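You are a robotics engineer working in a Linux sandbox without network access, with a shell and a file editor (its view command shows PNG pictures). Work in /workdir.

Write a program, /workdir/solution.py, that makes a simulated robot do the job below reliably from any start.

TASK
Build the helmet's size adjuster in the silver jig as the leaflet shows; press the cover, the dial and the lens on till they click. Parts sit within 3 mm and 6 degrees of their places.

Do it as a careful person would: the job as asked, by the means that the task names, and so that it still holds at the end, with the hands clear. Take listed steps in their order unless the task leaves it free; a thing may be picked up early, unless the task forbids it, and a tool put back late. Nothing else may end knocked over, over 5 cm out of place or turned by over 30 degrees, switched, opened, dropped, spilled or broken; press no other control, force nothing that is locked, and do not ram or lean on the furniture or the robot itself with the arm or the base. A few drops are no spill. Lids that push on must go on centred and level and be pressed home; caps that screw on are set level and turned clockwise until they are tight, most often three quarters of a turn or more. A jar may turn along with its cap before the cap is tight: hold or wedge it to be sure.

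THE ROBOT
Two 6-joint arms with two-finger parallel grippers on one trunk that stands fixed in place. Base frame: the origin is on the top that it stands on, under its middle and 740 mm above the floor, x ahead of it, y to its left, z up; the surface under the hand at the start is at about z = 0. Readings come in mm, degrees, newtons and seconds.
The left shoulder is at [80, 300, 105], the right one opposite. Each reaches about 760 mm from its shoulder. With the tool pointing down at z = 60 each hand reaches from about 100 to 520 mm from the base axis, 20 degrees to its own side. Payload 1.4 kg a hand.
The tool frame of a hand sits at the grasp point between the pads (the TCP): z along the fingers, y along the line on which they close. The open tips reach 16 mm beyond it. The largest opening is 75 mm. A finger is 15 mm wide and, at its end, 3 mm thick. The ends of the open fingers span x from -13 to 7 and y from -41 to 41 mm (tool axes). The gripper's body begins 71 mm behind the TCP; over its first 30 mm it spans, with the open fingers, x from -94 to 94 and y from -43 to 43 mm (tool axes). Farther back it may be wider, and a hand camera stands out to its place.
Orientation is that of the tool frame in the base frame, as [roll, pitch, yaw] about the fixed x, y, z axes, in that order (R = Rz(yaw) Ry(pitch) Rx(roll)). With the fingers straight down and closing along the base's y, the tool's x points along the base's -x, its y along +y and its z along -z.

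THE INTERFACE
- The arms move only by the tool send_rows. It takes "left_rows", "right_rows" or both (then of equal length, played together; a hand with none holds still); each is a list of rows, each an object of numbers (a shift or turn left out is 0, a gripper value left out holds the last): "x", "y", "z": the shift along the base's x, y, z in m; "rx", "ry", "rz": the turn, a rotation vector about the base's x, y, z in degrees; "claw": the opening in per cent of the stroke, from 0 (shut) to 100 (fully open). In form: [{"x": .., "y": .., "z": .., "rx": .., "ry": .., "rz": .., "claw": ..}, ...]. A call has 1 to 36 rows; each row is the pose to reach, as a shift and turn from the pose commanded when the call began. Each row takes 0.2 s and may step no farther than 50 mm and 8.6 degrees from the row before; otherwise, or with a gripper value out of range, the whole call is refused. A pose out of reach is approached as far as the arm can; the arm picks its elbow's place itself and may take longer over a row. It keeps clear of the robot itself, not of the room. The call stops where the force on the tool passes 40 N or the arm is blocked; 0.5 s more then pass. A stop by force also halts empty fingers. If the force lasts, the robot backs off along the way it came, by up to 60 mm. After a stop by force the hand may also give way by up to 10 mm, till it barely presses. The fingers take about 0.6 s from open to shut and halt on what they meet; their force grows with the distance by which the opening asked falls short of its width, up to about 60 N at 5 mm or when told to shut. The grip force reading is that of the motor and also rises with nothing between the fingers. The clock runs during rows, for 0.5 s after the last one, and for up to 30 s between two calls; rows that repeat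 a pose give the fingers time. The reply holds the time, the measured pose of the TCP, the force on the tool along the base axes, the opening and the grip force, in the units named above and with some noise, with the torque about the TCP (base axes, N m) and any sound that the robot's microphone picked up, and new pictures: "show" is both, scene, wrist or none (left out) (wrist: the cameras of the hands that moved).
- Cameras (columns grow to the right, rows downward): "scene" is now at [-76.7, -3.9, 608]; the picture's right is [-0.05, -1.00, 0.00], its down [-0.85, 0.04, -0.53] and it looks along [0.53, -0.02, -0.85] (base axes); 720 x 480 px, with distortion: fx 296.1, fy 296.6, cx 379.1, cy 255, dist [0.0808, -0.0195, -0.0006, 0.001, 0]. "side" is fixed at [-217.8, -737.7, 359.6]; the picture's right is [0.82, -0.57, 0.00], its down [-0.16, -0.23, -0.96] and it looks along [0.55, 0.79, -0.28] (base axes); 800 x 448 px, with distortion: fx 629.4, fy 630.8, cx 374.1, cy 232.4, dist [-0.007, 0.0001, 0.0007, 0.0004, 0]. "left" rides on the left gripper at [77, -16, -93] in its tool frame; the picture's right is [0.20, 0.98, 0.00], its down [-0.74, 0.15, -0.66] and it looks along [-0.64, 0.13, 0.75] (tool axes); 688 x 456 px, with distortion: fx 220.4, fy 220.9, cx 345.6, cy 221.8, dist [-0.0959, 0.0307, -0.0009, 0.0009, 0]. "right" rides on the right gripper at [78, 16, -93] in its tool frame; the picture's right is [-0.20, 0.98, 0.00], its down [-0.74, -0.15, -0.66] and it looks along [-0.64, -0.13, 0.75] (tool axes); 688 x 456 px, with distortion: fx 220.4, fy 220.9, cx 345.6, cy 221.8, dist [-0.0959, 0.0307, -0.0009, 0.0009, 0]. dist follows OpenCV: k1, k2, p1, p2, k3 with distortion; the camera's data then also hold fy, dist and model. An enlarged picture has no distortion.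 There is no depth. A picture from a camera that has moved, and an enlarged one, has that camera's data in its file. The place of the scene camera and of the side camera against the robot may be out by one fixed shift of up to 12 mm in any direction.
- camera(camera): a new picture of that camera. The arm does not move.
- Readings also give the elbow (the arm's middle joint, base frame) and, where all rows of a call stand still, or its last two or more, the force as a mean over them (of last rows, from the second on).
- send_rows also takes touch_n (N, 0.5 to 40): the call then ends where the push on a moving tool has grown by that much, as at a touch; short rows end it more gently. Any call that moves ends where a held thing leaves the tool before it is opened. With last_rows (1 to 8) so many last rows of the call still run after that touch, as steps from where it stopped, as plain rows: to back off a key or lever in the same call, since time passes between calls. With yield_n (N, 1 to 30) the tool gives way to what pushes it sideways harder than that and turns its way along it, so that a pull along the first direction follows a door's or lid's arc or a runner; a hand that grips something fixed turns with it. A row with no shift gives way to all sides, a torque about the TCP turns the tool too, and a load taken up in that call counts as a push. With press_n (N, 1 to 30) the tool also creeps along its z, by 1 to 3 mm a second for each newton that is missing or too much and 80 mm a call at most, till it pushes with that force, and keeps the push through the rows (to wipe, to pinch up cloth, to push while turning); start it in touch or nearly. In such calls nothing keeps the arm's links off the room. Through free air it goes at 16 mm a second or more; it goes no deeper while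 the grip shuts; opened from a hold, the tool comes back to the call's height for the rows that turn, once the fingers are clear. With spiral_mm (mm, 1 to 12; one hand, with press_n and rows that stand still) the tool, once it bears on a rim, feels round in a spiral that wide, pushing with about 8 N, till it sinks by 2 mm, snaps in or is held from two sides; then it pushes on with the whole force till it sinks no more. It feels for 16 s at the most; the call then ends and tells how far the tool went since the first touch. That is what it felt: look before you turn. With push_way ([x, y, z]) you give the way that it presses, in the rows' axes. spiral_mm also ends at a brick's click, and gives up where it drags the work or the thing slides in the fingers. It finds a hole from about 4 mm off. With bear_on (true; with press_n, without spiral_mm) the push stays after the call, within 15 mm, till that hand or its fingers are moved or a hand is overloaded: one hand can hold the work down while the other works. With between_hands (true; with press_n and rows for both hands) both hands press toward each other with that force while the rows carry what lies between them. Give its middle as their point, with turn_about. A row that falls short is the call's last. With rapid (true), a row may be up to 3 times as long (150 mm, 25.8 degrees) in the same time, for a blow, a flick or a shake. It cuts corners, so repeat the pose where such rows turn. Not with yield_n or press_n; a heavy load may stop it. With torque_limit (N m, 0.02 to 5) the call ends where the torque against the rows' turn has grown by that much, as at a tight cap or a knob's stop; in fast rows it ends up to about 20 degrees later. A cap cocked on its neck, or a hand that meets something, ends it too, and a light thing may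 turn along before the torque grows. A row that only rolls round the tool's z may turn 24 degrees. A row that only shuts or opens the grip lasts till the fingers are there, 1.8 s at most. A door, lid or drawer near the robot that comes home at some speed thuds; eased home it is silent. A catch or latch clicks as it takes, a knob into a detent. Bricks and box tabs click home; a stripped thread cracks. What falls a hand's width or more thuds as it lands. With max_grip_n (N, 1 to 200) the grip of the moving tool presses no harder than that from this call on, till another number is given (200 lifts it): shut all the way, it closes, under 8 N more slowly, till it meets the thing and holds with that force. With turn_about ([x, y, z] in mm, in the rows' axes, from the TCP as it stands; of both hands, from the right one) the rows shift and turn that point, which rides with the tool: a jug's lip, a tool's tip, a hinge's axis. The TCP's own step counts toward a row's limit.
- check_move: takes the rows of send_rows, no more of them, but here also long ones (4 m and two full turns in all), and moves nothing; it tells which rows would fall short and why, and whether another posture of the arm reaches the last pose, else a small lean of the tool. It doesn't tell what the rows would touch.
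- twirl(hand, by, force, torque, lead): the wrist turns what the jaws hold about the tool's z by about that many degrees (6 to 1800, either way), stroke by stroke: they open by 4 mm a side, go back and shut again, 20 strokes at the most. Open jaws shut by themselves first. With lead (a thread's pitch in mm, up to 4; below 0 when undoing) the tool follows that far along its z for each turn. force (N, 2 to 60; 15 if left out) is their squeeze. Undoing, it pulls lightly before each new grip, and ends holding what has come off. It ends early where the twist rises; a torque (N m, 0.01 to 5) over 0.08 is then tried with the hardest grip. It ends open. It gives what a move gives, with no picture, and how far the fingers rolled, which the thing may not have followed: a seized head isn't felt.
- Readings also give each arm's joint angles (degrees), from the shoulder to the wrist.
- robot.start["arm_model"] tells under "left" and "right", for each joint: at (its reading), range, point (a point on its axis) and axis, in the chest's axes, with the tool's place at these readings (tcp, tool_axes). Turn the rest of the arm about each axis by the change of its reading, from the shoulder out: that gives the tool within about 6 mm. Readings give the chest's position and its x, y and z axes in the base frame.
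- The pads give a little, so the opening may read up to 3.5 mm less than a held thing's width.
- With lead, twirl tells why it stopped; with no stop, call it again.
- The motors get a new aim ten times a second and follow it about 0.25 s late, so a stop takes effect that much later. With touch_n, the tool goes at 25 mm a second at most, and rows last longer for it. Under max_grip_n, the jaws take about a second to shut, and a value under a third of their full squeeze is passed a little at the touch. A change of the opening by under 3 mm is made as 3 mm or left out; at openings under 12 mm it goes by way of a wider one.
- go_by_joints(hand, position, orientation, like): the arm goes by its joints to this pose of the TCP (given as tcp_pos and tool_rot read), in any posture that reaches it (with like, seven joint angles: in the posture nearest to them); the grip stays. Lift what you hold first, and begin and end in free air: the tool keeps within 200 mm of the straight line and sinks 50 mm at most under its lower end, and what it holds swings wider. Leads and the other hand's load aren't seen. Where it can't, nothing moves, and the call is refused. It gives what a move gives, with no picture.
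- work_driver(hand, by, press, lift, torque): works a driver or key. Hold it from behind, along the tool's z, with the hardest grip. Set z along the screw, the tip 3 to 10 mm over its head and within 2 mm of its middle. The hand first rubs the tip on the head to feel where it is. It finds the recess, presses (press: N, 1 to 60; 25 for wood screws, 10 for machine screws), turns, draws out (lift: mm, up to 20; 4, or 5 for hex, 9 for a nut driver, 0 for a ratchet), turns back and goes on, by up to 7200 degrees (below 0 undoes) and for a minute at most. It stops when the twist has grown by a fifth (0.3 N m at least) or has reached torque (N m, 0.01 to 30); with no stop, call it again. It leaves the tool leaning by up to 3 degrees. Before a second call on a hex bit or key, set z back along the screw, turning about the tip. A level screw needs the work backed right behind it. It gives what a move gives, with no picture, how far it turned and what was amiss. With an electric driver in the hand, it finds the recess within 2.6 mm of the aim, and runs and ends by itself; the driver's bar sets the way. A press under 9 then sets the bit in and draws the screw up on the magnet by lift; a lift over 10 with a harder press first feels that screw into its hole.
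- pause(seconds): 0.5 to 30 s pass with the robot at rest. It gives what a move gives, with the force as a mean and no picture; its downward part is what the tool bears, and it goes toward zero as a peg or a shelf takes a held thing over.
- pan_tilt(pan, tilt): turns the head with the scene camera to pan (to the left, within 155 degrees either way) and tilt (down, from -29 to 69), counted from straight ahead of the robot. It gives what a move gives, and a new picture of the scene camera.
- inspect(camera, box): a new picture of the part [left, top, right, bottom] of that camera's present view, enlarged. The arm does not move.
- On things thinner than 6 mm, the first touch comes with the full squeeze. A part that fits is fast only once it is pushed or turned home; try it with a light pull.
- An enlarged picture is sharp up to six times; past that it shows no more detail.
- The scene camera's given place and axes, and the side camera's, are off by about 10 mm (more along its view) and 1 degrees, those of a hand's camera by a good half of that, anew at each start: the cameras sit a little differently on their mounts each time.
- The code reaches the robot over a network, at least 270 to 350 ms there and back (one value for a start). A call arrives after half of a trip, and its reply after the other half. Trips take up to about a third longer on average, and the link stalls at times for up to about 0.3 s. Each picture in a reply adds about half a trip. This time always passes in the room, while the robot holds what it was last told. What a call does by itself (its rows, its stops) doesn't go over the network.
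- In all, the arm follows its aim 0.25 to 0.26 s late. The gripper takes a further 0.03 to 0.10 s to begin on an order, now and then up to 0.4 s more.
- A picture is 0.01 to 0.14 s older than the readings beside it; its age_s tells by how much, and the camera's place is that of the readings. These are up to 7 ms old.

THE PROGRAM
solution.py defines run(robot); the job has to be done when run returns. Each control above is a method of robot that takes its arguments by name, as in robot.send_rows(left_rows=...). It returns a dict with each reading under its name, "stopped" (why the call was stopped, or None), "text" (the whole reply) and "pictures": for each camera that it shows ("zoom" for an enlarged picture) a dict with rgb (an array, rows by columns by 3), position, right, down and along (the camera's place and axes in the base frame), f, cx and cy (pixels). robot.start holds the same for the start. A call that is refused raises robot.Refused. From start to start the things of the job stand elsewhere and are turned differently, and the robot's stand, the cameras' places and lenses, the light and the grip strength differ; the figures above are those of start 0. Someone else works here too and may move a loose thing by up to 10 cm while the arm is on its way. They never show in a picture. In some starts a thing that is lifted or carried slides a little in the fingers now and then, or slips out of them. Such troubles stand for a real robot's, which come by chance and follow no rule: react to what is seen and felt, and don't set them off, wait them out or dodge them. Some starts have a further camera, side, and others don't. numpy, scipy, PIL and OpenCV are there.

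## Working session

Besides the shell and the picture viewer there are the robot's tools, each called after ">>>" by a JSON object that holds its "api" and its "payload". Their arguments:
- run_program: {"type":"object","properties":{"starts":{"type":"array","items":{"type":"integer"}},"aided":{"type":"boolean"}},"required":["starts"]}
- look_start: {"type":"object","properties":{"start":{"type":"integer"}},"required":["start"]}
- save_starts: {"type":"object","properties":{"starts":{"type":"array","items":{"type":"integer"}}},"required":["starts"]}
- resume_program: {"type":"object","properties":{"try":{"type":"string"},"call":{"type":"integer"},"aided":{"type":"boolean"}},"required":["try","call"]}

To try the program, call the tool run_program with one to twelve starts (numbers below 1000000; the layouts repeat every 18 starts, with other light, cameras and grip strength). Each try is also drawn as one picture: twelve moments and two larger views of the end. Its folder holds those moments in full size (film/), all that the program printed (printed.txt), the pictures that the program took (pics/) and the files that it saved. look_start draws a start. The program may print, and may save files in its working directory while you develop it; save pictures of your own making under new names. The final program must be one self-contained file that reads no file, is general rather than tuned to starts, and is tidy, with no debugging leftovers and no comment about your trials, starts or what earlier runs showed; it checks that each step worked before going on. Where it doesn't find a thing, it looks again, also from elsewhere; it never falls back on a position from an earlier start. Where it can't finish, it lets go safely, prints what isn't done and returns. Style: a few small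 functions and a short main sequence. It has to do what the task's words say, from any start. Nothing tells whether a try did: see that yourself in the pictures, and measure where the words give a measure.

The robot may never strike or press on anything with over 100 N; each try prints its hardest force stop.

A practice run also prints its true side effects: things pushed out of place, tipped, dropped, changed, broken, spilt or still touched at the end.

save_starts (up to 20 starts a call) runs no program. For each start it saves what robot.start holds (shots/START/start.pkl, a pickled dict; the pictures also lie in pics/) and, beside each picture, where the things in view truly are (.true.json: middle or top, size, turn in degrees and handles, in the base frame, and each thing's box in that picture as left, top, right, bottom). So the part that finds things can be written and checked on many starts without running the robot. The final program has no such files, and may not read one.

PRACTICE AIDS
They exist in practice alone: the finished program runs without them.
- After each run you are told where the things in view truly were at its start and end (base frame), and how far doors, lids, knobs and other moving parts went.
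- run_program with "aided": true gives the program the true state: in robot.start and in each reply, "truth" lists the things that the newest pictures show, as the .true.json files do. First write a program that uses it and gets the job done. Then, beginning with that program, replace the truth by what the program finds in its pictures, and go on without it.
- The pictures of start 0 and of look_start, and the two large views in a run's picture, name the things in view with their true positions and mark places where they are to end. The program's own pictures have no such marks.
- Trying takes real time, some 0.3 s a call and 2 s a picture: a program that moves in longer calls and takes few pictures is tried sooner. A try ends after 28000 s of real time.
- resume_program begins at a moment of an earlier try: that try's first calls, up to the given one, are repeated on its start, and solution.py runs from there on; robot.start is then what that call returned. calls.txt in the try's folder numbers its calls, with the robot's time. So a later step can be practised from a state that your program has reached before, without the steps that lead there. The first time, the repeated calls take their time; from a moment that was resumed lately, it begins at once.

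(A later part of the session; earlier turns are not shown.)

```bash
cd /workdir && cat src/a_geom.py src/c_shapes.py src/d_arm.py
```

```text
import contextlib
import functools
import itertools
import math
import operator
from dataclasses import dataclass, field, replace

import cv2
import numpy as np
from scipy.spatial import ConvexHull
from scipy.spatial.transform import Rotation

FIRST, SECOND = operator.itemgetter(0), operator.itemgetter(1)


# ---------------------------------------------------------------- poses (4 x 4, mm and degrees)

def rot(axis, degrees):
    axis = np.eye(3)["xyz".index(axis)] if isinstance(axis, str) else np.asarray(axis, float)
    return cv2.Rodrigues(axis * math.radians(degrees))[0]


def rotvec(R):
    return Rotation.from_matrix(R).as_rotvec(degrees=True)


def pose(R=None, p=(0, 0, 0)):
    T = np.eye(4)
    if R is not None:
        T[:3, :3] = R
    T[:3, 3] = p
    return T


def inv(T):
    return pose(T[:3, :3].T, -T[:3, :3].T @ T[:3, 3])


def apply(T, points):
    return np.asarray(points, float) @ T[:3, :3].T + T[:3, 3]


def moved(T, step):
    """T shifted by step[:3] and turned about its own origin by step[3:], both along the outer axes."""
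    step = np.r_[step, 0, 0, 0][:6]
    return pose(rot(step[3:], 1) @ T[:3, :3], T[:3, 3] + step[:3])


def gap(A, B):
    """The step that moves A to B."""
    return np.r_[B[:3, 3] - A[:3, 3], rotvec(B[:3, :3] @ A[:3, :3].T)]


def norm(v):
    return float(np.linalg.norm(v))


def unit(v):
    return v / np.maximum(np.linalg.norm(v, axis=-1, keepdims=True), 1e-9)


def yaw_of(T):
    return math.degrees(math.atan2(T[1, 0], T[0, 0]))


def tilt_of(T):
    return math.degrees(math.acos(np.clip(T[2, 2], -1, 1)))


def upright(p, yaw=0.0):
    return pose(rot("z", yaw), p)


def toppled(T):
    return tilt_of(T) > 70


def at_rest(T):
    """How a part comes to lie on the bench that is let go at T."""
    return T if toppled(T) else upright((*T[:2, 3], 0), yaw_of(T))


def raised(T, height):
    return moved(T, (0, 0, height))


def backed(T, distance):
    """A tool pose drawn back along its fingers."""
    return moved(T, -distance * T[:3, 2])


def spaced(limit, step):
    """Values from -limit to limit, at most step apart."""
    return np.linspace(-limit, limit, 2 * math.ceil(limit / step) + 1)


def around(points, margin):
    """The points, each moved by margin both ways along each axis."""
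    return (np.reshape(points, (-1, 1, 3)) + margin * np.r_[np.eye(3), -np.eye(3)]).reshape(-1, 3)


# ---------------------------------------------------------------- the things (mm; x along the length, z up)

def jig_shape(pad=(90.0, 127.0), pad_side=14.0, pad_tops=(14.55, 17.15), pin=115.0, pin_top=24.85):
    s = Shape()
    shoulder, face = rect(-145, 145, -39.8, 39.8, 10.8), rect(-145, 145, -39.8, 39.8, 11.95, inset=1)
    s.stack(rect(-145, 145, -39.8, 39.8, 0), shoulder, face, edges=False)
    s.loop(shoulder)
    s.loop(face)
    for end, top in zip((-1, 1), pad_tops):
        s.stack(*(rect(end * pad[0], end * pad[1], -pad_side, pad_side, z) for z in (12, top)))
        s.pin(2.5, top, pin_top, end * pin)
        for side in (-1, 1):
            s.circle(3.84, 12.1, end * 135, side * 30)
            for x0, x1, y0 in (29, 38.5, 16.5), (38.5, 45, 13):
                block = end * x0, end * x1, side * y0, side * 23
                s.stack(rect(*block, 12), rect(*block, 16.4), rect(*block, 18, inset=1.5))
    return s


def rail_tray_shape():
    s = Shape(2.0)
    s.stack(*(rect(-85, 85, -57.5, 57.5, z) for z in (0, 4)))
    for x in -49, 29:
        s.stack(*(rect(x - 4, x + 4, -51, 51, z) for z in (4, 12)))
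    for x, y in itertools.product((-77, 77), (-50, 50)):
        s.circle(3.8, 4.5, x, y)
    return s


def peg_tray_shape():
    s = Shape(2.0)
    s.stack(*(rect(-89.5, 89.5, -24, 24, z) for z in (0, 6)))
    for x, r in (-60, 5), (0, 9), (60, 8):
        s.drum(r, 6, 14, x)
        s.circle(r, 6.1, x)
    for x, y in itertools.product((-83, 83), (-18, 18)):
        s.circle(3.8, 6.5, x, y)
    return s


def leaflet_shape(half=209.5, run=0.56, foot=4.6, frame=7.65):
    """The leaning leaflet; its origin is the middle of its front foot."""
    s = Shape(3.0)
    s.solid(rect(-half, half, -2, 191, 0) + rect(-half, half, 263 * run, 191, 265))
    for inset in 0, frame:
        corners = (-1, 120), (-1, inset), (1, inset), (1, 120)
        s.line(*[(k * (half - inset), z * run - 2.5, foot + z) for k, z in corners])
    return s


def stand_shape():
    """The robot's own stand: the mast, and the feet and plates of the arms."""
    s = Shape()
    s.drum(54, 0, 48, limb=False)
    s.drum(45, 48, 110, limb=False)
    s.solid(rect(-35, 20, -22, 22, 110) + rect(-150, -70, -25, 25, 400))
    for k in (-1, 1):
        s.stack(rect(25, 95, k * 200, k * 400, 0), rect(25, 95, k * 200, k * 400, 2), edges=False)
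        s.drum(42, 2, 60, 60, k * 300, limb=False)
        s.drum(62, 60, 140, 60, k * 300, limb=False)
        for a, b in ((25, 208), (25, 270)), ((95, 210), (95, 270)), ((33, 200), (87, 200)):
            s.line((a[0], k * a[1], 2.05), (b[0], k * b[1], 2.05))
        for x, y in itertools.product((40, 80), (210, 250)):
            s.circle(3, 2.05, x, k * y)
    return s


def housing_shape(end=38.0, side=16.1, inner=12.67, floor=2.5, wall=10.77, chamfer=1.0, post=26.0):
    s = Shape()
    s.stack(rect(-end, end, -side, side, 0), rect(-end, end, -side, side, floor), edges=False)
    s.loop(rect(-end, end, -side, side, 0.1))
    s.pin(2.5, floor, post)
    section = [(side, floor), (side, wall - chamfer), (side - chamfer, wall),
               (inner + chamfer, wall), (inner, wall - chamfer), (inner, floor)]
    for k in (-1, 1):
        s.line((k * end, -inner, floor), (k * end, inner, floor))
        ends = [[(x, k * y, z) for y, z in section] for x in (-end, end)]
        s.solid(ends[0] + ends[1])
        for corners in ends + list(zip(*ends))[1:5]:
            s.line(*corners)
    return s


def band_shape(end=75.5, side=11.9, thick=2.5, hole=(-64.7, 3.6), slot=(18.4, 68.6, 8.6),
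               block=(-22.9, -3.8, 6.05, 14.1)):
    s = Shape()
    x0, x1, y = slot
    for piece in (-end, x0, -side, side), (x0, x1, -side, -y), (x0, x1, y, side), (x1, end, -side, side):
        s.stack(rect(*piece, 0), rect(*piece, thick), edges=False)
    for z in (0, thick):
        s.loop(rect(-end, end, -side, side, z))
        s.line((x0, y, z), (x0, -y, z), (x1, -y, z), (x1, y, z))
    s.circle(hole[1], thick, hole[0])
    foot, top = (rect(block[0], block[1], -block[2], block[2], z) for z in (thick, block[3]))
    s.solid(foot + top)
    s.loop(top)
    for column in zip(foot, top):
        s.line(*column)
    return s


def cover_shape(end=37.9, side=19.38, under=7.45, top=9.8, hole=6.6, tab=(25.2, 19.0)):
    s = Shape()
    s.stack(rect(-end, end, -side, side, under), rect(-end, end, -side, side, top))
    s.circle(hole, top)
    for k in (-1, 1):
        s.stack(*(rect(-tab[0], tab[0], k * 16.6, k * tab[1], z) for z in (0, under)))
    return s


def pinion_shape(r=5.8, bore=2.92, top=23.3, chamfer=0.5, root=5.96, tip=7.24, gear=(1.4, 7.45)):
    s = Shape(0.5)
    s.drum(6.6, 0.5, 6.6, limb=False)
    s.drum(r, 9, top - chamfer - 0.1)
    s.bored_top(r, bore, top, chamfer)
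    s.teeth(14, root, tip, gear)
    s.limbs.append((0, 0, tip - 0.12, *gear))
    return s


def ring_shape(root=10.83, tip=12.4, bore=6.35, top=7.0, chamfer=0.5, foot=0.55):
    s = Shape(0.5)
    s.drum(11.4, 1.5, top - 1.5, limb=False)
    s.teeth(20, root, tip, (foot, top - chamfer))
    s.circle(bore + chamfer, top)
    s.circle(bore, top - chamfer)
    return s


def spacer_shape(r=9.5, bore=6.35, top=5.0, chamfer=0.5, foot=0.5):
    s = Shape(0.5)
    s.drum(r, foot, top - chamfer - 0.1)
    s.circle(r, foot)
    s.bored_top(r, bore, top, chamfer)
    return s


def dial_shape(r=17.22, recess=10.98, top=19.0, chamfer=0.6):
    s = Shape(0.7)
    s.drum(17.7, 0, 12, limb=False)
    s.drum(r, 13, top - chamfer - 0.1)
    s.bored_top(r, recess, top, chamfer)
    return s


def board_shape(r=10.39, cell=6.05, top=9.3, lamp=(2.54, 10.8), foot=0.1):
    s = Shape(0.5)
    s.drum(r, foot, top)
    s.drum(lamp[0], top, lamp[1], limb=False)
    for z in foot, cell, top:
        s.circle(r, z)
    s.circle(*lamp)
    return s


def lens_shape(r=14.5, wall=7.8, crown=(13.45, 10.25), foot=0.55):
    s = Shape(0.7)
    s.drum(r, foot, wall)
    s.drum(crown[0] - 3, wall, 11.0, limb=False)
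    for radius, z in (r, foot), (r, wall), crown:
        s.circle(radius, z)
    return s


def sketch(bore, *steps):
    """How a toothed round part looks from afar: smooth steps (radius, bottom, top) and a bore."""
    s = Shape(0.7)
    for r, bottom, top in steps:
        s.drum(r, bottom, top)
        s.circle(r + 0.05, bottom)
        s.circle(r + 0.05, top)
    for z in steps[0][1], steps[-1][2]:
        s.circle(bore, z)
    return s


def finger_shape(opening):
    """Both fingers in the tool frame, with those edges that the hand's camera sees against the background."""
    s = Shape()
    for k in (-1, 1):
        outer_tip, kink, heel, tip, back_tip, bend, back, root = (
            (x, k * (opening / 2 + y), z) for x, y, z in
            [(5.6, 2.83, 16.44), (5.57, 7.58, -10.69), (5.58, 25.24, -53.01), (5.79, -0.54, 15.4),
             (-5.21, -0.06, 15.98), (-16.19, -0.07, 4.79), (-49.9, 2.13, -32.32), (6.03, 3.15, -53.06)])
        s.line(heel, kink, outer_tip, tip, back_tip, bend, back)
        waist = [(x, k * (opening / 2 + y), -10) for x in (5.5, -31) for y in (0.9, 7.5)]
        s.solid(waist + [outer_tip, tip, back_tip, bend, np.add(back_tip, (0, k * 2.8, 0))])
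        s.solid(waist + [heel, root, back] + [(-60, k * (opening / 2 + y), -55) for y in (3, 25)])
    return s


# ---------------------------------------------------------------- the arms

FLIP = np.diag([-1.0, 1.0, -1.0])
WRIST_TO_TCP = np.array([44.0, 0.0, 166.3])
UPPER_ARM, FOREARM, FOREARM_BEND = 264.0, 252.2, 13.8
JOINT_RANGE = np.array([(-145, -85, 31.5, -87, -85, -117), (145, 115, 172, 87, 85, 117)])
FINGERTIP = np.array([0.0, 0.0, 16.0])


class Trouble(Exception):
    """A step did not work out."""


def downward(yaw=0.0, tilt=0.0):
    """The tool pointing down; tilt leans the fingers away from the hand's camera."""
    return rot("z", yaw) @ rot("y", -tilt) @ FLIP


class Camera:
    def __init__(self, robot, name):
        self.robot, self.name = robot, name
        self.lens = robot.start["pictures"][name]

    @staticmethod
    def pose_of(picture):
        axes = Rotation.from_matrix(np.c_[picture["right"], picture["down"], picture["along"]])
        return pose(axes.as_matrix(), picture["position"])

    def enlarge(self, points):
        """A picture of the part of the view that holds these points, given in the camera's frame."""
        lens, size = self.lens, np.array(self.lens["rgb"].shape[1::-1])
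        flat = np.clip(points[:, :2] / np.maximum(points[:, 2:], 1), -1.6, 1.6)
        K = np.array([[lens["f"], 0, lens["cx"]], [0, lens["fy"], lens["cy"]], [0, 0, 1]])
        pixels = cv2.projectPoints(np.c_[flat, np.ones(len(flat))], np.zeros(3), np.zeros(3), K,
                                   np.array(lens["dist"]))[0][:, 0].clip(0, size)
        extent = size * np.clip((np.ptp(pixels, axis=0) / size).max(), 1 / 6, 1)
        corner = np.clip((pixels.min(axis=0) + pixels.max(axis=0) - extent) / 2, 0, size - extent)
        box = [int(v) for v in np.r_[corner, corner + extent]]
        return self.robot.inspect(camera=self.name, box=box)["pictures"]["zoom"]

    def panorama(self):
        """One sharp picture of the whole bench, pieced together from enlarged ones that are brought to one exposure."""
        f, left, top, width, height = 950.0, -1.02, -0.44, 0.68, 0.48
        rgb = np.zeros((int(2 * height * f), int(3 * width * f), 3), np.float32)
        for u, v in itertools.product(left + width * np.array([1, 0, 2]), (top + height, top)):
            tile = self.enlarge(np.array(rect(u - 0.02, u + width + 0.02, v - 0.01, v + height + 0.01, 1)))
            k = f / tile["f"]
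            shift = np.array([[k, 0, -left * f - k * tile["cx"]], [0, k, -top * f - k * tile["cy"]]])
            piece = cv2.warpAffine(tile["rgb"], shift, rgb.shape[1::-1], flags=cv2.INTER_CUBIC) + np.float32(1)
            covered = cv2.warpAffine(np.ones_like(tile["rgb"][..., 0]), shift, rgb.shape[1::-1])
            covered = cv2.erode(covered, np.ones((7, 7), np.uint8)) > 0
            shared = covered & (rgb[..., 0] > 0)
            gain = np.median(rgb[shared] / piece[shared], axis=0) if shared.any() else 1
            rgb[covered & ~shared] = gain * piece[covered & ~shared]
        return View({"rgb": rgb, "f": f, "cx": -left * f, "cy": -top * f}, self.pose_of(tile))


class Arm:
    """One arm. Its poses are where the hand truly is: the readings, corrected by what its camera has seen."""

    def __init__(self, robot, side):
        self.robot, self.side, self.sign = robot, side, 1 if side == "left" else -1
        self.shoulder = np.array([60.0, 300.0 * self.sign, 105.0])
        self.camera = Camera(robot, side)
        self.reply, self.error = robot.start, np.zeros(6)
        self.clicked = self.oriented = False
        self.mount = inv(self.reading()) @ Camera.pose_of(self.camera.lens)

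    def posture(self, T):
        """Swing, radius and height of the wrist, and pitch, lean and roll of the hand, for a tool pose."""
        x, y, z = apply(T, -WRIST_TO_TCP) - self.shoulder
        swing = math.degrees(math.atan2(y, x))
        M = rot("z", -swing) @ T[:3, :3] @ FLIP
        angles = math.atan2(M[0, 2], M[2, 2]), math.asin(np.clip(-M[1, 2], -1, 1)), math.atan2(M[1, 0], M[1, 1])
        return np.r_[swing, math.hypot(x, y), z, np.degrees(angles)]

    def tool(self, posture):
        swing, radius, height, pitch, lean, roll = posture
        R = rot("z", swing) @ rot("y", pitch) @ rot("x", lean) @ rot("z", roll) @ FLIP
        return pose(R, self.shoulder + rot("z", swing) @ [radius, 0, height] + R @ WRIST_TO_TCP)

    def joints(self, T):
        """The six joint angles for a tool pose, with the wrist's radius and the hand's pitch."""
        swing, radius, height, pitch, lean, roll = self.posture(T) - self.error
        u, v = radius - 20 + 74 * math.sin(math.radians(pitch)), height + 74 * math.cos(math.radians(pitch))
        span = min(max(math.hypot(u, v), 50), UPPER_ARM + FOREARM - 1)
        shoulder = math.degrees(math.atan2(u, v) - math.acos((UPPER_ARM ** 2 + span ** 2 - FOREARM ** 2)
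                                                             / (2 * UPPER_ARM * span)))
        elbow = FOREARM_BEND + math.degrees(math.acos((span ** 2 - UPPER_ARM ** 2 - FOREARM ** 2)
                                                      / (2 * UPPER_ARM * FOREARM)))
        return np.array([swing, shoulder, elbow, pitch + 180 - shoulder - elbow, lean, roll]), radius, pitch

    def slack(self, *poses):
        """How far, in degrees, the arm stays from its joints' limits and its own foot; below 0 out of reach."""
        slacks = []
        for joints, radius, pitch in map(self.joints, poses):
            lean, roll = joints[4] * np.sign(joints[5]), abs(joints[5])
            least_radius = max(145 + 1.5 * pitch + 0.5 * lean + 0.35 * max(0, 70 - roll),
                               207 + 0.6 * pitch - 1.4 * roll)
            slacks += [*(joints - JOINT_RANGE[0]), *(JOINT_RANGE[1] - joints), (radius - least_radius) / 3]
        return min(slacks)

    def bones(self, T):
        """Shoulder, elbow, both wrist joints and the back of the gripper, for a tool pose."""
        (swing, shoulder, *_), _, pitch = self.joints(T)
        turn, wrist = rot("z", swing), apply(T, -WRIST_TO_TCP)
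        root = self.shoulder + turn @ (20, 0, 0)
        return np.array([root, root + turn @ rot("y", shoulder) @ (0, 0, UPPER_ARM),
                         wrist + turn @ rot("y", pitch) @ (0, 0, 74), wrist, apply(T, (-44, 0, -110))])

    def bulk(self):
        """The room that the arm takes up now."""
        s, T = Shape(), self.pose()
        bones = self.bones(T)
        for a, b, r in zip(bones, bones[1:], (30, 46, 46, 46)):
            s.beam(a, b, r)
        s.solid(apply(T, rect(-25, 25, -60, 60, 35) + rect(-110, 110, -70, 70, -70) + rect(-110, 110, -70, 70, -120)))
        return s

    def reading(self):
        angles = self.reply[self.side + "_tool_rot"]
        return pose(Rotation.from_euler("xyz", angles, degrees=True).as_matrix(), self.reply[self.side + "_tcp_pos"])

    def pose(self):
        return self.tool(self.posture(self.reading()) + self.error)

    def opening(self):
        return self.reply[self.side + "_opening"]

    def load(self):
        """How hard the hand bears down."""
        return self.reply[self.side + "_ft_force"][2]

    def correct(self, seen, known):
        """Take in that a thing whose pose is known was seen at another pose."""
        self.error = self.posture(known @ inv(seen) @ self.pose()) - self.posture(self.reading())

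    def look(self, points, screens=()):
        T = self.pose()
        picture = self.camera.enlarge(apply(inv(T @ self.mount), points))
        return View(picture, T @ self.mount, [(finger_shape(self.opening()), T, 0.7), *screens])

    def calibrate(self):
        """Find how the camera sits on the hand, from a picture of the open fingers."""
        picture = self.camera.enlarge(apply(inv(self.mount), around([(0, -40, 0), (0, 40, 0)], 25)))
        T, share = locate(finger_shape(self.opening()), View(picture, self.mount), np.eye(4), 25,
                          (7, 7, 7, 0.6, 0.6, 0.6))
        log("  calibrate", self.side, "%.2f" % share, gap(np.eye(4), T))  #DEV
        if share < 0.7:
            raise Trouble(f"the {self.side} hand's fingers don't show clearly")
        self.mount = inv(T) @ self.mount

    def lifted(self, T, height, radius=None):
        """T raised to at least this height, with the wrist at this radius or as far in as the reach asks for."""
        posture = self.posture(raised(T, max(0, height - T[2, 3])))
        posture[1] = radius or posture[1]
        while self.slack(self.tool(posture)) < 2 and posture[1] > 250:
            posture[1] -= 5
        return self.tool(posture)

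    def between(self, A, B, pace=1.0):
        """Tool poses from A to B, a row apart."""
        a, b = self.posture(A), self.posture(B)
        probes = [self.tool(a + (b - a) * k / 8) for k in range(9)]
        steps = np.array([gap(P, Q) for P, Q in zip(probes, probes[1:])]).reshape(-1, 2, 3)
        n = math.ceil(8 * (np.linalg.norm(steps, axis=2) / (40 * pace, 7.5)).max() - 1e-4)
        return [self.tool(a + (b - a) * k / n) for k in range(1, n + 1)]

    def send(self, steps, opening=None, **options):
        """Play rows, given as steps from the present pose. Returns why they were stopped, if they were."""
        claw = {} if opening is None else {"claw": float(np.clip(opening / 0.755, 0, 100))}
        rows = [dict(zip(("x", "y", "z", "rx", "ry", "rz"), map(float, np.r_[s[:3] / 1000, s[3:]])), **claw)
                for s in steps]
        try:
            self.reply = self.robot.send_rows(**{self.side + "_rows": rows}, **options)
        except self.robot.Refused as refusal:
            raise Trouble(f"a move was refused ({refusal})")
        self.clicked |= "heard: snap" in self.reply["text"]
        return self.reply["stopped"]

    def follow(self, poses, opening=None, **options):
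        aims, start = [self.tool(self.posture(T) - self.error) for T in poses], self.reading()
        for k in range(0, len(aims), 35):
            chunk = aims[k:k + 35]
            if self.send([gap(start, T) for T in chunk + chunk[-1:]], opening, **options):
                raise Trouble(f"the {self.side} arm was stopped ({self.reply['stopped']})")
            start = chunk[-1]

    def move(self, T, pace=0.4):
        self.follow(self.between(self.pose(), T, pace))

    def settle(self, T, within, height, turn=0.8, tries=7):
        """Go to T and correct till the fingertips are within so many mm of their place, or bear on something."""
        if self.slack(T) < 0.5:
            raise Trouble(f"the {self.side} arm doesn't reach far enough")
        for _ in range(tries):
            now = self.pose()
            miss = np.r_[apply(T, FINGERTIP) - apply(now, FINGERTIP), gap(now, T)[3:]]
            level = norm(miss[3:5]) < 1.0 and abs(miss[5]) < turn
            if level and norm(miss[:2]) < within and abs(miss[2]) < height or self.load() > 6 and miss[2] < 0:
                return
            self.move(moved(now, miss[:3]) if level else T)
        if norm(gap(self.pose(), T)) > 10:
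            raise Trouble(f"the {self.side} arm doesn't get to its place")

    def press(self, force, rows=8):
        self.send([np.zeros(6)] * rows, press_n=force, push_way=[0, 0, -1])

    def wring(self, centre, force):
        """Turn to and fro about the upright through a point, while pressing."""
        turns = [pose(rot("z", a), centre - rot("z", a) @ centre) for a in (5, 10, 13, 7, 0, -7, -13, -10, -5, 0)]
        self.follow([turn @ self.pose() for turn in turns], press_n=force, push_way=[0, 0, -1])

    def ease(self):
        """Take back a push, till the hand barely presses."""
        for _ in range(6):
            if self.load() > 2.5:
                self.send([np.r_[0, 0, 0.7 * self.load() * k, 0, 0, 0] for k in (0.5, 1, 1)])

    def grip(self, opening):
        self.send([np.zeros(6)] * 3, opening)
```

```bash
cd /workdir && cat src/f_plan.py
```

```text
# ---------------------------------------------------------------- choosing grasps, places and routes

GAP = 11.0       # the open fingers are this much wider than a part
REGRASP = 30.0   # the cost of setting a part down to take it anew; costs are about degrees of tilt


@functools.cache
def hand_points(shut, opening):
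    """Points on the fingers, all along their stroke, and on the gripper's body; and the room that each needs."""
    profile = [(5.6, 16), (0, 16), (-5.2, 16), (-10.7, 10.4), (-16, 4.8), (-27, -7), (-38, -20), (-50, -32),
               (5.6, 8), (5.6, 0), (5.6, -10), (5.6, -30), (5.6, -52), (-8, 3), (-14, -10)]
    fingers = [(x, k * y, z) for x, z in profile for k in (-1, 1)
               for y in np.linspace(shut / 2 + 1, opening / 2 + np.interp(-z, (-16, 10.7, 53), (2.8, 7.6, 25.2)), 3)]
    body = list(itertools.product(spaced(94, 14), spaced(43, 15), [-71]))
    body += itertools.product((-94, 0, 94), (-43, 43), [-105])
    return np.array(fingers + body), np.r_[np.zeros(len(fingers)), np.full(len(body), 8.0)]


def grasp_of(part, yaw, tilt):
    """The tool's pose in the frame of a part; a hand that takes it from the side reaches past its axis."""
    R, lift = downward(yaw, tilt), 5.5 * abs(math.sin(math.radians(tilt)))
    x, z, _ = part.grip
    return backed(pose(R, (x, 0, z + lift) - R @ FINGERTIP), -3.5 * (abs(tilt) > 70))


def lean_of(T):
    """How far a tool pose leans from pointing straight down."""
    return 180 - tilt_of(T)


def strain(arm, T, *others):
    """How awkward a tool pose is for an arm, which also has to reach the other poses."""
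    slack = arm.slack(T, *others)
    if slack < 1.5:
        return math.inf
    _, radius, _, _, _, roll = arm.posture(T)
    return max(0, 10 - slack) + 12 * max(0, 3.5 - slack) + 0.02 * abs(roll) + 0.02 * abs(radius - 300)


class Planner:
    def __init__(self, arms, things):
        self.arms, self.things = arms, things

    def others(self, part, loose=False):
        return [thing for thing in self.things if thing is not part and thing.pose is not None
                and (not loose or isinstance(thing, Part) and not thing.fitted)]

    def room(self, arm, T, part, opening, load=()):
        """How near the arm and a load (points, tool frame) come to anything but the part, and to what."""
        points, margins = hand_points(part.grip[2] if part else 0, opening)
        bones = arm.bones(T)
        limbs = np.linspace(bones[1:-1], bones[2:], 4).reshape(-1, 3)
        points = np.vstack([apply(T, np.vstack([points, *load])) + (0, 0, 3), limbs])
        margins = np.r_[margins, np.zeros(len(points) - len(margins) - len(limbs)), np.full(len(limbs), 50)]
        gaps = [((thing.distance(points) - margins).min(), thing) for thing in self.others(part)]
        return min(gaps + [((points[:, 2] - margins).min(), None)], key=FIRST)

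    def crowding(self, arm, T, part):
        """The cost of a tight fit for the open hand, and the loose part to be moved first, if there is one."""
        room, thing = self.room(arm, T, part, part.grip[2] + GAP)
        if room < 0.5 and thing in self.others(part, loose=True):
            return 25, thing
        return 7 * max(0, 4 - room) if room > -15 else math.inf, None

    def in_the_way(self, part, T, margin):
        """A loose part that would come within margin of this one, on its way up from T."""
        points = np.vstack([apply(raised(T, height), part.shape.points[::4]) for height in (5, 10, 15)])
        return next((thing for thing in self.others(part, loose=True) if thing.distance(points).min() < margin), None)

    def seating(self, arm, part, hold, jig):
        """Cost and pose for putting a part, held in this way, into the jig; and the part in the way of the hand."""
        goals = [jig @ part.seat @ upright((0, 0, 0), turn) for turn in part.turns]
        lean = lean_of(goals[0] @ inv(hold))
        costs = [(strain(arm, T, raised(T, part.entry + 22)), goal) for goal in goals for T in [goal @ inv(hold)]]
        cost, goal = min(costs, key=FIRST)
        if lean > 21 or cost == math.inf:
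            return math.inf, None, None
        crowding, blocker = self.crowding(arm, goal @ inv(hold), part)
        return (cost + lean + crowding if crowding < 28 else math.inf), goal, blocker

    def grasps(self, part, place, jig):
        """Every arm and kind of grasp for a part that lies at a place, with the cost of what follows the pick."""
        tilts = (55, 96, -96) if toppled(place) else (0, 8, -8, 16, -16, 24, -24, 28, -28, 32, -32, 40)
        for arm, yaw, tilt in itertools.product(self.arms, (0,) if len(part.turns) > 1 else (0, 180), tilts):
            grasp, regrasp = grasp_of(part, yaw, tilt), REGRASP + abs(tilt) + 60 * (abs(tilt) > 70)
            cost, _, blocker = self.seating(arm, part, inv(grasp), jig)
            yield (arm, grasp, cost, blocker) if cost < regrasp + 25 * bool(blocker) else (arm, grasp, regrasp, None)

    def best_pick(self, part, place, grasps):
        """Cost, arm, grasp and the part in the way, for the best way to take a part that lies at a place."""
        options, best = [], (math.inf, None, None, None)
        for (arm, grasp, later, blocker), turn in itertools.product(grasps, part.turns):
            grasp = upright((0, 0, 0), turn) @ grasp
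            T = place @ grasp
            cost = later + 0.3 * lean_of(T) + strain(arm, T, backed(T, 40), raised(T, 22))
            cost += sum(25 for other, tried in part.attempts if other is arm and norm(gap(tried, T)) < 25)
            options.append((cost, arm, grasp, blocker))
        for cost, arm, grasp, blocker in sorted(options, key=FIRST):
            if cost < best[0]:
                crowding, neighbour = self.crowding(arm, place @ grasp, part)
                best = min(best, (cost + crowding, arm, grasp, neighbour or blocker), key=FIRST)
        return best

    def pick(self, part, jig):
        """The best arm and grasp for a part, and the part that has to be moved first, if any."""
        cost, *choice = self.best_pick(part, part.pose, list(self.grasps(part, part.pose, jig)))
        if cost == math.inf:
            raise Trouble(f"the {part.name} is out of reach")
        self.cost = cost  #DEV
        return choice

    def spot(self, arm, part, hold, jig):
        """A free place on the bench for a part held in this way, from which it can well be taken further.
        A part that is held aslant is put down leaning, one that is held from the side is put down lying."""
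        slant = lean_of(inv(hold))
        lean = rot(unit(np.cross(inv(hold)[:3, 2], (0, 0, -1))), slant if slant > 70 else np.clip(slant - 38, 0, 20))
        grasps = list(self.grasps(part, pose(lean), jig))
        least = min(later for _, _, later, _ in grasps)
        grasps = [(other, grasp, later - least, None) for other, grasp, later, _ in grasps if later < least + 25]
        here, outline, options = arm.pose()[:2, 3], part.shape.points[::5], []
        due = next(thing for thing in self.things if isinstance(thing, Part) and not thing.fitted)
        for x, y in itertools.product(range(130, 470, 30), range(-420, 421, 30)):
            if min(thing.distance(np.array([(x, y, 2.0)])).min() for thing in self.others(part)) > 32:
                way = 0.02 * norm(here - (x, y)) + 0.02 * norm(jig[:2, 3] - (x, y))
                way += 0.3 * max(0, 180 - norm(due.pose[:2, 3] - (x, y))) * (due is not part)
                for yaw in range(0, 360, 20):
                    goal = upright((x, y, 0), yaw) @ pose(lean, (0, 0, -(outline @ lean[2]).min()))
                    options.append((way + strain(arm, goal @ inv(hold), raised(goal @ inv(hold), 40)), yaw, goal))
        best, onward = (math.inf, None), {}
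        for cost, yaw, goal in sorted(options, key=FIRST):
            if cost >= best[0]:
                break
            key = (*goal[:2, 3], 0 if part.round and not toppled(goal) else yaw)
            if key not in onward:
                room = min(thing.distance(apply(goal, outline) + (0, 0, 1)).min() for thing in self.others(part))
                onward[key] = 0.5 * max(0, 35 - room) + 10 * max(0, 15 - room)
                if cost + onward[key] < best[0]:
                    onward[key] += min(60, self.best_pick(part, at_rest(goal), grasps)[0])
            if cost + onward[key] < best[0]:
                cost += onward[key] + self.crowding(arm, raised(goal @ inv(hold), 2), part)[0]
                best = min(best, (cost, goal), key=FIRST)
        if best[1] is None:
            raise Trouble(f"there is no free place for the {part.name}")
        return best[1]

    def lookouts(self, arm, place):
        """Tool poses from which the hand's camera looks down on a place, the handiest first."""
        options = [(strain(arm, T) + 0.1 * back, T) for yaw in range(0, 360, 30) for back in range(0, 250, 60)
                   for T in [pose(downward(yaw), place * (1, 1, 0) + rot("z", yaw) @ (-back, 0, 95))]]
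        for cost, T in sorted(options, key=FIRST):
            if cost < math.inf and self.room(arm, T, None, 75)[0] > 30:
                yield T

    def route(self, arm, goal, part=None, hold=None):
        """Tool poses up, across and down to the goal, as low as is safe."""
        load = [] if hold is None else [apply(hold, part.shape.points[::12])]
        start, best = arm.pose(), (-math.inf, None)
        for radius, height in itertools.product((None, 300, 230), (55, 80, 105, 135)):
            ends = [arm.lifted(T, height, radius) for T in (start, goal)]
            ways = [arm.lifted(start, height), *ends, arm.lifted(goal, height)]
            across = [T for A, B in zip(ways, ways[1:]) for T in arm.between(A, B)]
            room = min([self.room(arm, T, part if load else None, 50, load)[0] if arm.slack(T) > 0 else -50
                        for T in across], default=math.inf)
            if room > best[0]:
                best = room, arm.between(start, ways[0], 0.6) + across + arm.between(ways[-1], goal, 0.6)
            if room > 22:
                break
        self.route_room = best[0]  #DEV
        return best[1]
```

```bash
cd /workdir && cat src/g_job.py
```

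```text
# ---------------------------------------------------------------- keeping track of the bench

PARKED = (120, 280, 180)  # swing outward, radius and height of the wrist
ASIDE = PARKED, (0, 380, 175)
SWEEP = [(x, y, 0) for x in (50, 220, 400) for y in (-480, -290, -100, 100, 290, 480) if (x, abs(y)) != (50, 290)]
SURE = 1.2        # a part that showed less clearly than this is looked at from nearby first
CONFIRMED = 0.47  # a thing counts as seen where this share of its edges shows


@dataclass
class Held:
    arm: Arm
    part: Part
    hold: np.ndarray    # the part's pose in the tool frame
    share: float = 1.0  # the share of its edges that showed there

    def pose(self):
        return self.arm.pose() @ self.hold

    def tool_for(self, T, height=0.0):
        return raised(T @ inv(self.hold), height)


class Bench:
    """The robot, and what it knows of the things before it."""

    def __init__(self, robot):
        self.arms = [Arm(robot, side) for side in ("left", "right")]
        self.scene, self.scene_error = Camera(robot, "scene"), np.eye(4)
        self.stand, self.leaflet, self.jig, *self.trays = fixtures()
        self.parts = parts()
        self.things = [self.stand, self.leaflet, self.jig, *self.trays, *self.parts]
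        self.planner = Planner(self.arms, self.things)
        self.held = None
        robot.pan_tilt(pan=0, tilt=60)

    def loose(self):
        return [part for part in self.parts if not part.fitted]

    def screens(self, but=None):
        """The parts on and over the jig, as what may hide something there."""
        placed = [(part, self.held.pose() if self.held and self.held.part is part else part.pose)
                  for part in self.parts if part is not but and part.pose is not None]
        return [(part.detail, T, -0.2 if but and part.fitted else 0.7) for part, T in placed
                if self.jig.distance(T[:3, 3]) < 90]

    def go(self, arm, goal, opening=None):
        load = (self.held.part, self.held.hold) if self.held and self.held.arm is arm else ()
        arm.follow(self.planner.route(arm, goal, *load), opening)
        log_arm(arm, "go room %.0f" % self.planner.route_room, gap(goal, arm.pose()))  #DEV

    def park(self, arm, place=PARKED):
        goal = arm.tool([place[0] * arm.sign, *place[1:], 0, 0, 0])
        if norm(gap(arm.pose(), goal)) > 40:
            self.go(arm, goal)

    def overview(self):
        """A picture of the whole bench, tied to the base frame by the arms' base plates."""
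        view = self.scene.panorama()
        T, share = locate(self.stand.shape, view, np.eye(4), 50, (12, 12, 15, 0.7, 0.7, 1), 2)
        log("  stand %.2f" % share, gap(np.eye(4), T))  #DEV
        if share > 0.65:
            self.scene_error = T
        view.T = inv(self.scene_error) @ view.T
        return view

    def search(self, view):
        """Look in a view for all that hasn't been seen clearly; the plain grey parts come last."""
        search = Search(view, [(self.stand.shape, np.eye(4), -20)] + [(arm.bulk(), np.eye(4), 0) for arm in self.arms])
        loose, supports = sorted(self.loose(), key=lambda part: part.colour is None), []
        for thing in [thing for thing in self.things if thing not in loose] + loose:
            if thing.clarity < 1:
                clarity, T = search.find(thing, supports if thing in loose else [])
                if T is not None and clarity > thing.clarity:
                    thing.clarity, thing.pose = clarity, T
            if thing.clarity > 0:
                search.claim(thing)
                if thing is self.leaflet:
                    search.masks.append((thing.shape, thing.pose, 0))
                elif thing not in loose or thing.edge and thing.colour:
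                    supports.append(thing)
        log_search(self, view)  #DEV

    def survey(self, wanted):
        """Find the loose things anew, with the arms in one place after the other till the wanted ones are clear."""
        for thing in self.leaflet, *self.loose():
            thing.clarity = 0.0
        for place in ASIDE:
            for arm in self.arms:
                self.park(arm, place)
            self.search(self.overview())
            if all(thing.clarity >= 1 for thing in wanted):
                break
        if self.jig.pose is None:
            raise Trouble("the jig isn't to be seen")
        self.jig.pose = upright((*self.jig.pose[:2, 3], 0), yaw_of(self.jig.pose) % 180 - 180)
        bands = [part for part in self.loose() if part.rests is PROPPED and part.clarity >= 1]
        poses = sorted((band.pose for band in bands), key=lambda T: norm(gap(T, self.jig.pose)[:2]))
        for band, T in zip(bands, poses):
            band.pose = T

    def search_below(self, arm, place):
        """A search in the hand camera's view of a place, and the things that are known to lie there."""
        view = arm.look(around(place, 130))
        masks = [(self.stand.shape, np.eye(4), -20), (self.leaflet.shape, self.leaflet.pose, 0), *view.screens]
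        search, known = Search(view, [mask for mask in masks if mask[1] is not None]), []
        for thing in self.jig, *self.trays, *self.parts:
            if thing.clarity >= 1 and norm(thing.pose[:3, 3] - place) < 330:
                T, share = locate(thing.shape, view, thing.pose, 18, (8, 8, 3, 1.5, 1.5, 3))
                known.append(replace(thing, pose=T if share > 0.4 else thing.pose))
                search.claim(known[-1])
        return search, known

    def scout(self, part):
        """Look for a part with the hands' cameras: first where it seemed to be, then all over the bench."""
        last, part.clarity = part.pose, 0.0
        guess = (self.jig.pose if last is None else last)[:3, 3] * (1, 1, 0)
        for place in sorted([guess, *np.array(SWEEP, float)], key=lambda place: norm(place - guess)):
            arm = min(self.arms, key=lambda arm: norm(arm.shoulder - place))
            self.employ(arm)
            for lookout in itertools.islice(self.planner.lookouts(arm, place), 1):
                self.go(arm, lookout, 75)
                search, known = self.search_below(arm, place)
                clarity, found = search.find(part, known)
                log_scout(search.view, part, known, clarity, found)  #DEV
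                leads = [(found, 0.55 if clarity < 1.1 else 0.4, 15)] if clarity > 0.6 else []
                if place is guess and last is not None:
                    leads.append((last, 0.55, 35))
                for T, least, within in leads:
                    if sight_part(arm, part, T, least) and norm(gap(T, part.pose)[:3]) < within:
                        part.clarity, part.misses = max(SURE, clarity), []
                        return
                part.pose = last
        raise Trouble(f"the {part.name} isn't to be seen")

    def sight_jig(self, arm, rough=False):
        """Correct the arm by where its camera shows the jig."""
        jig = self.jig
        view = arm.look(jig.extent(jig.pose, 15 if rough else 0), self.screens())
        seen, share = (jig.pose, 0) if rough else locate(jig.shape, view, jig.pose, 8, (3, 3, 1.5, 0.7, 0.7, 1), 1)
        if share < 0.6:
            wider = locate(jig.shape, view, jig.pose, 35, (10, 10, 5, 2, 2, 4), 10)
            seen, share = max((seen, share), wider, key=SECOND)
        log_fit("jig", view, jig.shape, jig.pose, seen, share)  #DEV
        if share < CONFIRMED:
            raise Trouble("the jig doesn't look as it should")
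        arm.correct(seen, jig.pose)

    def looks_at_jig(self, arm):
        """Take the empty hand to one place after the other from which its camera sees the jig."""
        for lookout in itertools.islice(self.planner.lookouts(arm, self.jig.pose[:3, 3]), 3):
            self.go(arm, lookout, 75)
            yield

    def employ(self, arm):
        """Get the other arm out of the way, and let this one take its bearings if it has none."""
        self.park(next(other for other in self.arms if other is not arm))
        if arm.oriented:
            return
        for _ in self.looks_at_jig(arm):
            with contextlib.suppress(Trouble):
                arm.calibrate()
                self.sight_jig(arm, rough=True)
                arm.oriented = True
                log("  error", arm.side, arm.error)  #DEV
                return
        raise Trouble(f"the {arm.side} arm can't take its bearings")


# ---------------------------------------------------------------- picking up and setting down

def gripping(arm, part):
    return -5 < arm.opening() - part.grip[2] < 3


def sight_part(arm, part, T, least=CONFIRMED, rough=True):
    """Measure with the hand's camera where a part lies that is expected at T. Returns whether it showed."""
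    view = arm.look(part.extent(T, 28 if rough else 5))
    if rough:
        roll, pitch = np.minimum(12, 400 / np.abs(part.shape.points).max(axis=0)[1::-1])
        leans = [rot("x", a) for a in (0, roll, -roll)] + [rot("y", a) for a in (pitch, -pitch)]
        if part.rests is PROPPED or toppled(T):
            leans += [R @ rot("z" if part.rests is PROPPED else "x", 180) for R in leans]
        seen, share = locate(part.detail, view, T, 32, (10, 10, 7, 3, 3, 4), 12 if part.round else 6, leans)
    else:
        seen, share = locate(part.detail, view, T, 4, (2, 2, 1, 1.5, 1.5, 2))
    log_fit(part.name + (" rough" if rough else " fine"), view, part.detail, T, seen, share)  #DEV
    if share < least:
        part.misses.append(T[:3, 3])
    else:
        part.pose = seen
    return share >= least


def sight_held(held, view):
    """Measure how a part sits in the fingers; if it doesn't show as well as before, it may have slid."""
    shape, expected = held.part.detail, held.pose()
    seen, share = fit(shape, [view], expected, (0.7, 0.7, 0.5, 1, 1, 1), (3, 2, 1.5, 1, 1))
    if share < 0.9 * held.share:
        leans = [rot(held.hold[1, :3], angle) for angle in (0, 5, -5, 11, -11, 18, -18)]
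        seen, share = max((seen, share), locate(shape, view, expected, 8, [2] * 6, 0, leans), key=SECOND)
    log_fit(held.part.name + " held", view, shape, expected, seen, share)  #DEV
    if share < CONFIRMED or not gripping(held.arm, held.part):
        raise Trouble(f"the {held.part.name} isn't held as it should be")
    held.hold, held.share = inv(held.arm.pose()) @ seen, share


def approach(bench, part):
    """Bring an open hand just over a part. Returns the arm, and the grasp."""
    clear = part.shape.corners()[:, 2].max() - part.grip[1] + 3
    for _ in range(3):
        arm, grasp, _ = bench.planner.pick(part, bench.jig.pose)
        log_plan(bench, part, arm, grasp)  #DEV
        bench.employ(arm)
        thought = part.pose
        part.attempts.append((arm, thought @ grasp))
        bench.go(arm, backed(thought @ grasp, clear + 20), part.grip[2] + GAP)
        if not sight_part(arm, part, thought):
            break
        twist = upright((0, 0, 0), -yaw_of(inv(thought) @ part.pose) * part.round)
        T = part.pose @ twist @ grasp
        if norm(gap(thought, part.pose @ twist)) < 12 and arm.slack(T, backed(T, clear)) > 1:
            arm.settle(backed(T, clear), 1.5, 2, 1.5)
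            return arm, twist @ grasp
        part.attempts.pop()
    raise Trouble(f"the {part.name} isn't where it seemed to be")


def take(bench, part):
    """Pick a part up."""
    arm, grasp = approach(bench, part)
    if not sight_part(arm, part, part.pose, rough=False):
        raise Trouble(f"the {part.name} isn't where it was")
    arm.move(backed(part.pose @ grasp, 3), 0.3)
    arm.settle(part.pose @ grasp, 1.0, 0.8, 1.2, tries=8)
    held = Held(arm, part, inv(arm.pose()) @ part.pose)
    log_arm(arm, "grasp", gap(part.pose @ grasp, arm.pose()))  #DEV
    if norm(gap(part.pose @ grasp, arm.pose())[:3]) > 4:
        raise Trouble(f"the fingers don't get round the {part.name}")
    arm.grip(0)
    log_arm(arm, "shut")  #DEV
    if not gripping(arm, part):
        raise Trouble(f"the fingers missed the {part.name}")
    bench.held = held
    arm.move(raised(arm.pose(), 28))
    sight_held(held, arm.look(part.extent(held.pose(), 6)))
    part.attempts.pop()
    return held


def let_go(bench):
    arm, part = bench.held.arm, bench.held.part
    arm.ease()
    arm.grip(max(arm.opening() + 6, part.grip[2] + GAP))
    log_arm(arm, "open")  #DEV
    bench.held = None
    arm.move(backed(arm.pose(), 32))


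def set_down(bench, held):
    """Put the held part in a free place on the bench."""
    arm, goal = held.arm, bench.planner.spot(held.arm, held.part, held.hold, bench.jig.pose)
    log("  spot", goal[:3, 3], round(yaw_of(goal)), round(tilt_of(goal)))  #DEV
    bench.go(arm, held.tool_for(goal, 28))
    arm.settle(held.tool_for(goal, 7), 3, 2, 3)
    for _ in range(3):
        if arm.load() < 3:
            arm.press(3, rows=6)
            log_arm(arm, "touch", gap(goal, held.pose()))  #DEV
    held.part.pose = at_rest(held.pose())
    let_go(bench)


def free_hands(bench):
    """Put down what is held, and take the hands away from the work."""
    held = bench.held
    if held:
        held.part.pose = at_rest(held.pose())
        held.arm.ease()
        held.arm.move(raised(held.arm.pose(), 25))
        if held.arm.opening() > 3:
            set_down(bench, held)
        bench.held = None
    for arm in bench.arms:
        if arm.pose()[2, 3] < 70:
            arm.ease()
            arm.grip(arm.opening() + 8)
            arm.move(backed(arm.pose(), 32))


# ---------------------------------------------------------------- building

PROBES = [rot("z", 137.5 * k) @ (0.45 * math.sqrt(k), 0, 0) for k in range(24)]  # a spiral round the aim


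def sight_seated(bench, part, view, reach):
    """Where a part in the jig shows if it sits at the height that is expected, and the share of its edges that show."""
    view.screens += bench.screens(but=part)
    doubt = 0.7, 0.7, 0.1, 0.1, 0.1, 3 if part.round else 1
    seen, share = locate(part.detail, view, part.pose, reach, doubt, 12 * part.round)
    log_fit(part.name + " seated", view, part.detail, part.pose, seen, share)  #DEV
    return upright((*seen[:2, 3], part.pose[2, 3]), yaw_of(seen)), share


def align(bench, held, goal, height):
    """Bring the held part to this height over its seat, looking at the jig, at the part and at what it goes onto,
    till the looks tell nothing new. Returns the seat."""
    arm, part = held.arm, held.part
    base = next((other for other in bench.parts if other.name == part.onto), None)
    for _ in range(3):
        arm.settle(held.tool_for(goal, height), 1.2, 1.5, 1.0, tries=4)
        before = held.pose()
        bench.sight_jig(arm)
        view = arm.look(np.r_[part.extent(held.pose(), 6), part.extent(raised(goal, -8), 6)])
        sight_held(held, view)
        if arm.slack(held.tool_for(goal), held.tool_for(goal, height)) < 1 or lean_of(inv(held.hold)) > 24:
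            raise Trouble(f"the {part.name} has turned in the fingers")
        if base:
            T, share = sight_seated(bench, base, view, 1)
            if share > CONFIRMED and norm(gap(bench.jig.pose, T)[:2]) < 2:
                base.pose = T
            goal = moved(goal, gap(goal, base.pose)[:3] * (1, 1, 0))
        if norm(gap(before, held.pose())) < 2:
            break
    return goal


def lower(held, goal):
    """Lower the held part till it bears on something; twist a round one that catches. Returns whether it went in."""
    arm, part = held.arm, held.part

    def home():
        miss = gap(goal, held.pose())
        return miss[2] < (3.5 if part.push else 2.5) and norm(miss[:2]) < 4.5

    arm.settle(held.tool_for(goal, part.entry + 3), 0.5, 1.2, 0.4, tries=5)
    log_arm(arm, "ready", gap(goal, held.pose()))  #DEV
    for height in np.linspace(part.entry + 3, 0, math.ceil(part.entry / 6 + 1.5))[1:]:
        if arm.load() < 4:
            arm.move(held.tool_for(goal, height), 0.15)
            log_arm(arm, "down %.0f" % height, gap(goal, held.pose()))  #DEV
    arm.press(6)
    log_arm(arm, "press", gap(goal, held.pose()))  #DEV
    if part.round and not home():
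        arm.wring(held.pose()[:3, 3], 6)
        log_arm(arm, "wring", gap(goal, held.pose()))  #DEV
    return home()


def insert(bench, held, goal):
    """Put the held part into its seat and let go of it. If it catches, lift it and try a little to the side."""
    arm, part = held.arm, held.part
    top = max(apply(thing.pose, thing.shape.corners())[:, 2].max() for thing in bench.things
              if thing is bench.jig or thing in bench.parts and thing.fitted)
    hover = max(part.entry + 16, top - goal[2, 3] + 10)
    bench.go(arm, held.tool_for(goal, hover))
    goal = align(bench, held, goal, hover)
    for offset in PROBES:
        log("  probe", offset)  #DEV
        goal = align(bench, held, goal, part.entry + 4)
        if lower(held, moved(goal, offset)):
            part.pose = goal
            return let_go(bench)
        arm.ease()
        arm.move(raised(arm.pose(), 5))
    raise Trouble(f"the {part.name} won't go in")


def sits_right(bench, arm, part):
    """Look whether a part sits in its seat; one that sits too high or askew seems to lie to the side."""
    goal = part.pose
    part.pose = raised(goal, 1.2 * bool(part.push and not arm.clicked))
    bench.sight_jig(arm)
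    T, share = sight_seated(bench, part, arm.look(part.extent(part.pose, 10)), 5 if part.round else 18)
    miss = gap(part.pose, T)
    in_place = norm(gap(bench.jig.pose @ part.seat, T)[:2]) < 2.6
    right = share > CONFIRMED and in_place and (part.round or abs(miss[5]) < 4)
    part.pose = upright(goal[:3, 3] + 0.7 * miss[:3], yaw_of(T)) if right else goal
    return right


def press_home(arm, part):
    """Press on the middle of a part with the fingertips till it clicks."""
    opening, level = part.push
    turns = [downward(yaw, tilt) for yaw in range(0, 360, 15) for tilt in (0, 8, 16)]
    T = min((pose(R, apply(part.pose, (0, 0, level)) - R @ FINGERTIP) for R in turns),
            key=lambda T: strain(arm, T, raised(T, 25)) + lean_of(T) + 0.1 * norm(gap(T, arm.pose())[3:]))
    arm.follow(arm.between(arm.pose(), raised(T, 22), 0.5), opening)
    arm.settle(raised(T, 5), 0.8, 1.5, 3)
    for force, rows in (5, 6), (14, 6), (24, 8), (30, 14):
        if not arm.clicked:
            arm.press(force, rows)
            log_arm(arm, "push %d" % force, gap(T, arm.pose()))  #DEV
    for _ in range(5):
        if not arm.clicked and arm.load() < 35 and not arm.reply["stopped"]:
            arm.send([np.r_[0, 0, -2.0 * k, 0, 0, 0] for k in (1, 2, 2)])
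            log_arm(arm, "more", gap(T, arm.pose()))  #DEV
    arm.ease()
    log_arm(arm, "eased", gap(T, arm.pose()))  #DEV
    arm.move(raised(arm.pose(), 25))


def finish(bench, arm, part):
    """See that a part sits in its seat, and press it till it clicks if it has to; if in doubt, look from elsewhere."""
    for _ in itertools.chain([None], bench.looks_at_jig(arm)):
        with contextlib.suppress(Trouble):
            if sits_right(bench, arm, part):
                if part.push and not arm.clicked:
                    press_home(arm, part)
                if arm.clicked or not part.push:
                    break
        log("  DOUBT", part.name)  #DEV
    else:
        if not (part.push and arm.clicked):
            raise Trouble(f"the {part.name} doesn't sit right")
    part.fitted, part.clarity = True, math.inf


def doubtful(part):
    return part.clarity < SURE or part.missed_at(part.pose)


def advance(bench, part):
    """Carry a part, or one that is in its way, to its next place."""
    planner, jig = bench.planner, bench.jig.pose
    if doubtful(part) or toppled(part.pose):
        bench.scout(part)
    blocker = (planner.in_the_way(part, part.pose, 0) or planner.in_the_way(part, raised(jig @ part.seat, -5), 5)
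               or planner.pick(part, jig)[2])
    if blocker and doubtful(blocker):
        return bench.scout(blocker)
    held = take(bench, blocker or part)
    cost, goal, blocker = planner.seating(held.arm, held.part, held.hold, jig)
    log("  seating %.0f" % cost, blocker and blocker.name)  #DEV
    if held.part is not part or cost == math.inf or blocker:
        return set_down(bench, held)
    held.arm.clicked = False
    insert(bench, held, goal)
    finish(bench, held.arm, part)


def fit_part(bench, part):
    look_again = part.clarity < SURE
    for _ in range(14):
        try:
            if look_again:
                free_hands(bench)
                bench.survey([part])
                look_again = False
            snapshot(bench, part)  #DEV
            advance(bench, part)
        except Trouble as trouble:
            print(f"Trying again, as {trouble}.")
            log("TROUBLE", trouble)  #DEV
            look_again = True
        if part.fitted:
            return
    raise Trouble(f"the {part.name} could not be fitted")


def withdraw(bench):
    """Leave the hands empty and clear of the work."""
    for _ in range(3):
        with contextlib.suppress(Trouble):
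            free_hands(bench)
            for arm in bench.arms:
                bench.park(arm)
            return
    print("The hands could not be taken clear.")


def run(robot):
    robot = Counted(robot)  #DEV
    if RESUME: return resume(robot)  #DEV
    bench = Bench(robot)
    try:
        bench.survey(bench.things)
        for part in bench.parts:
            log("==", part.name, "t=%.0f" % max(a.reply["clock"] for a in bench.arms))  #DEV
            fit_part(bench, part)
        print("The size adjuster is built.")
    except Trouble as trouble:
        print(f"Stopped, as {trouble}. Not fitted:", ", ".join(part.name for part in bench.loose()))
    withdraw(bench)
    log("end t=%.0f" % max(a.reply["clock"] for a in bench.arms))  #DEV
```

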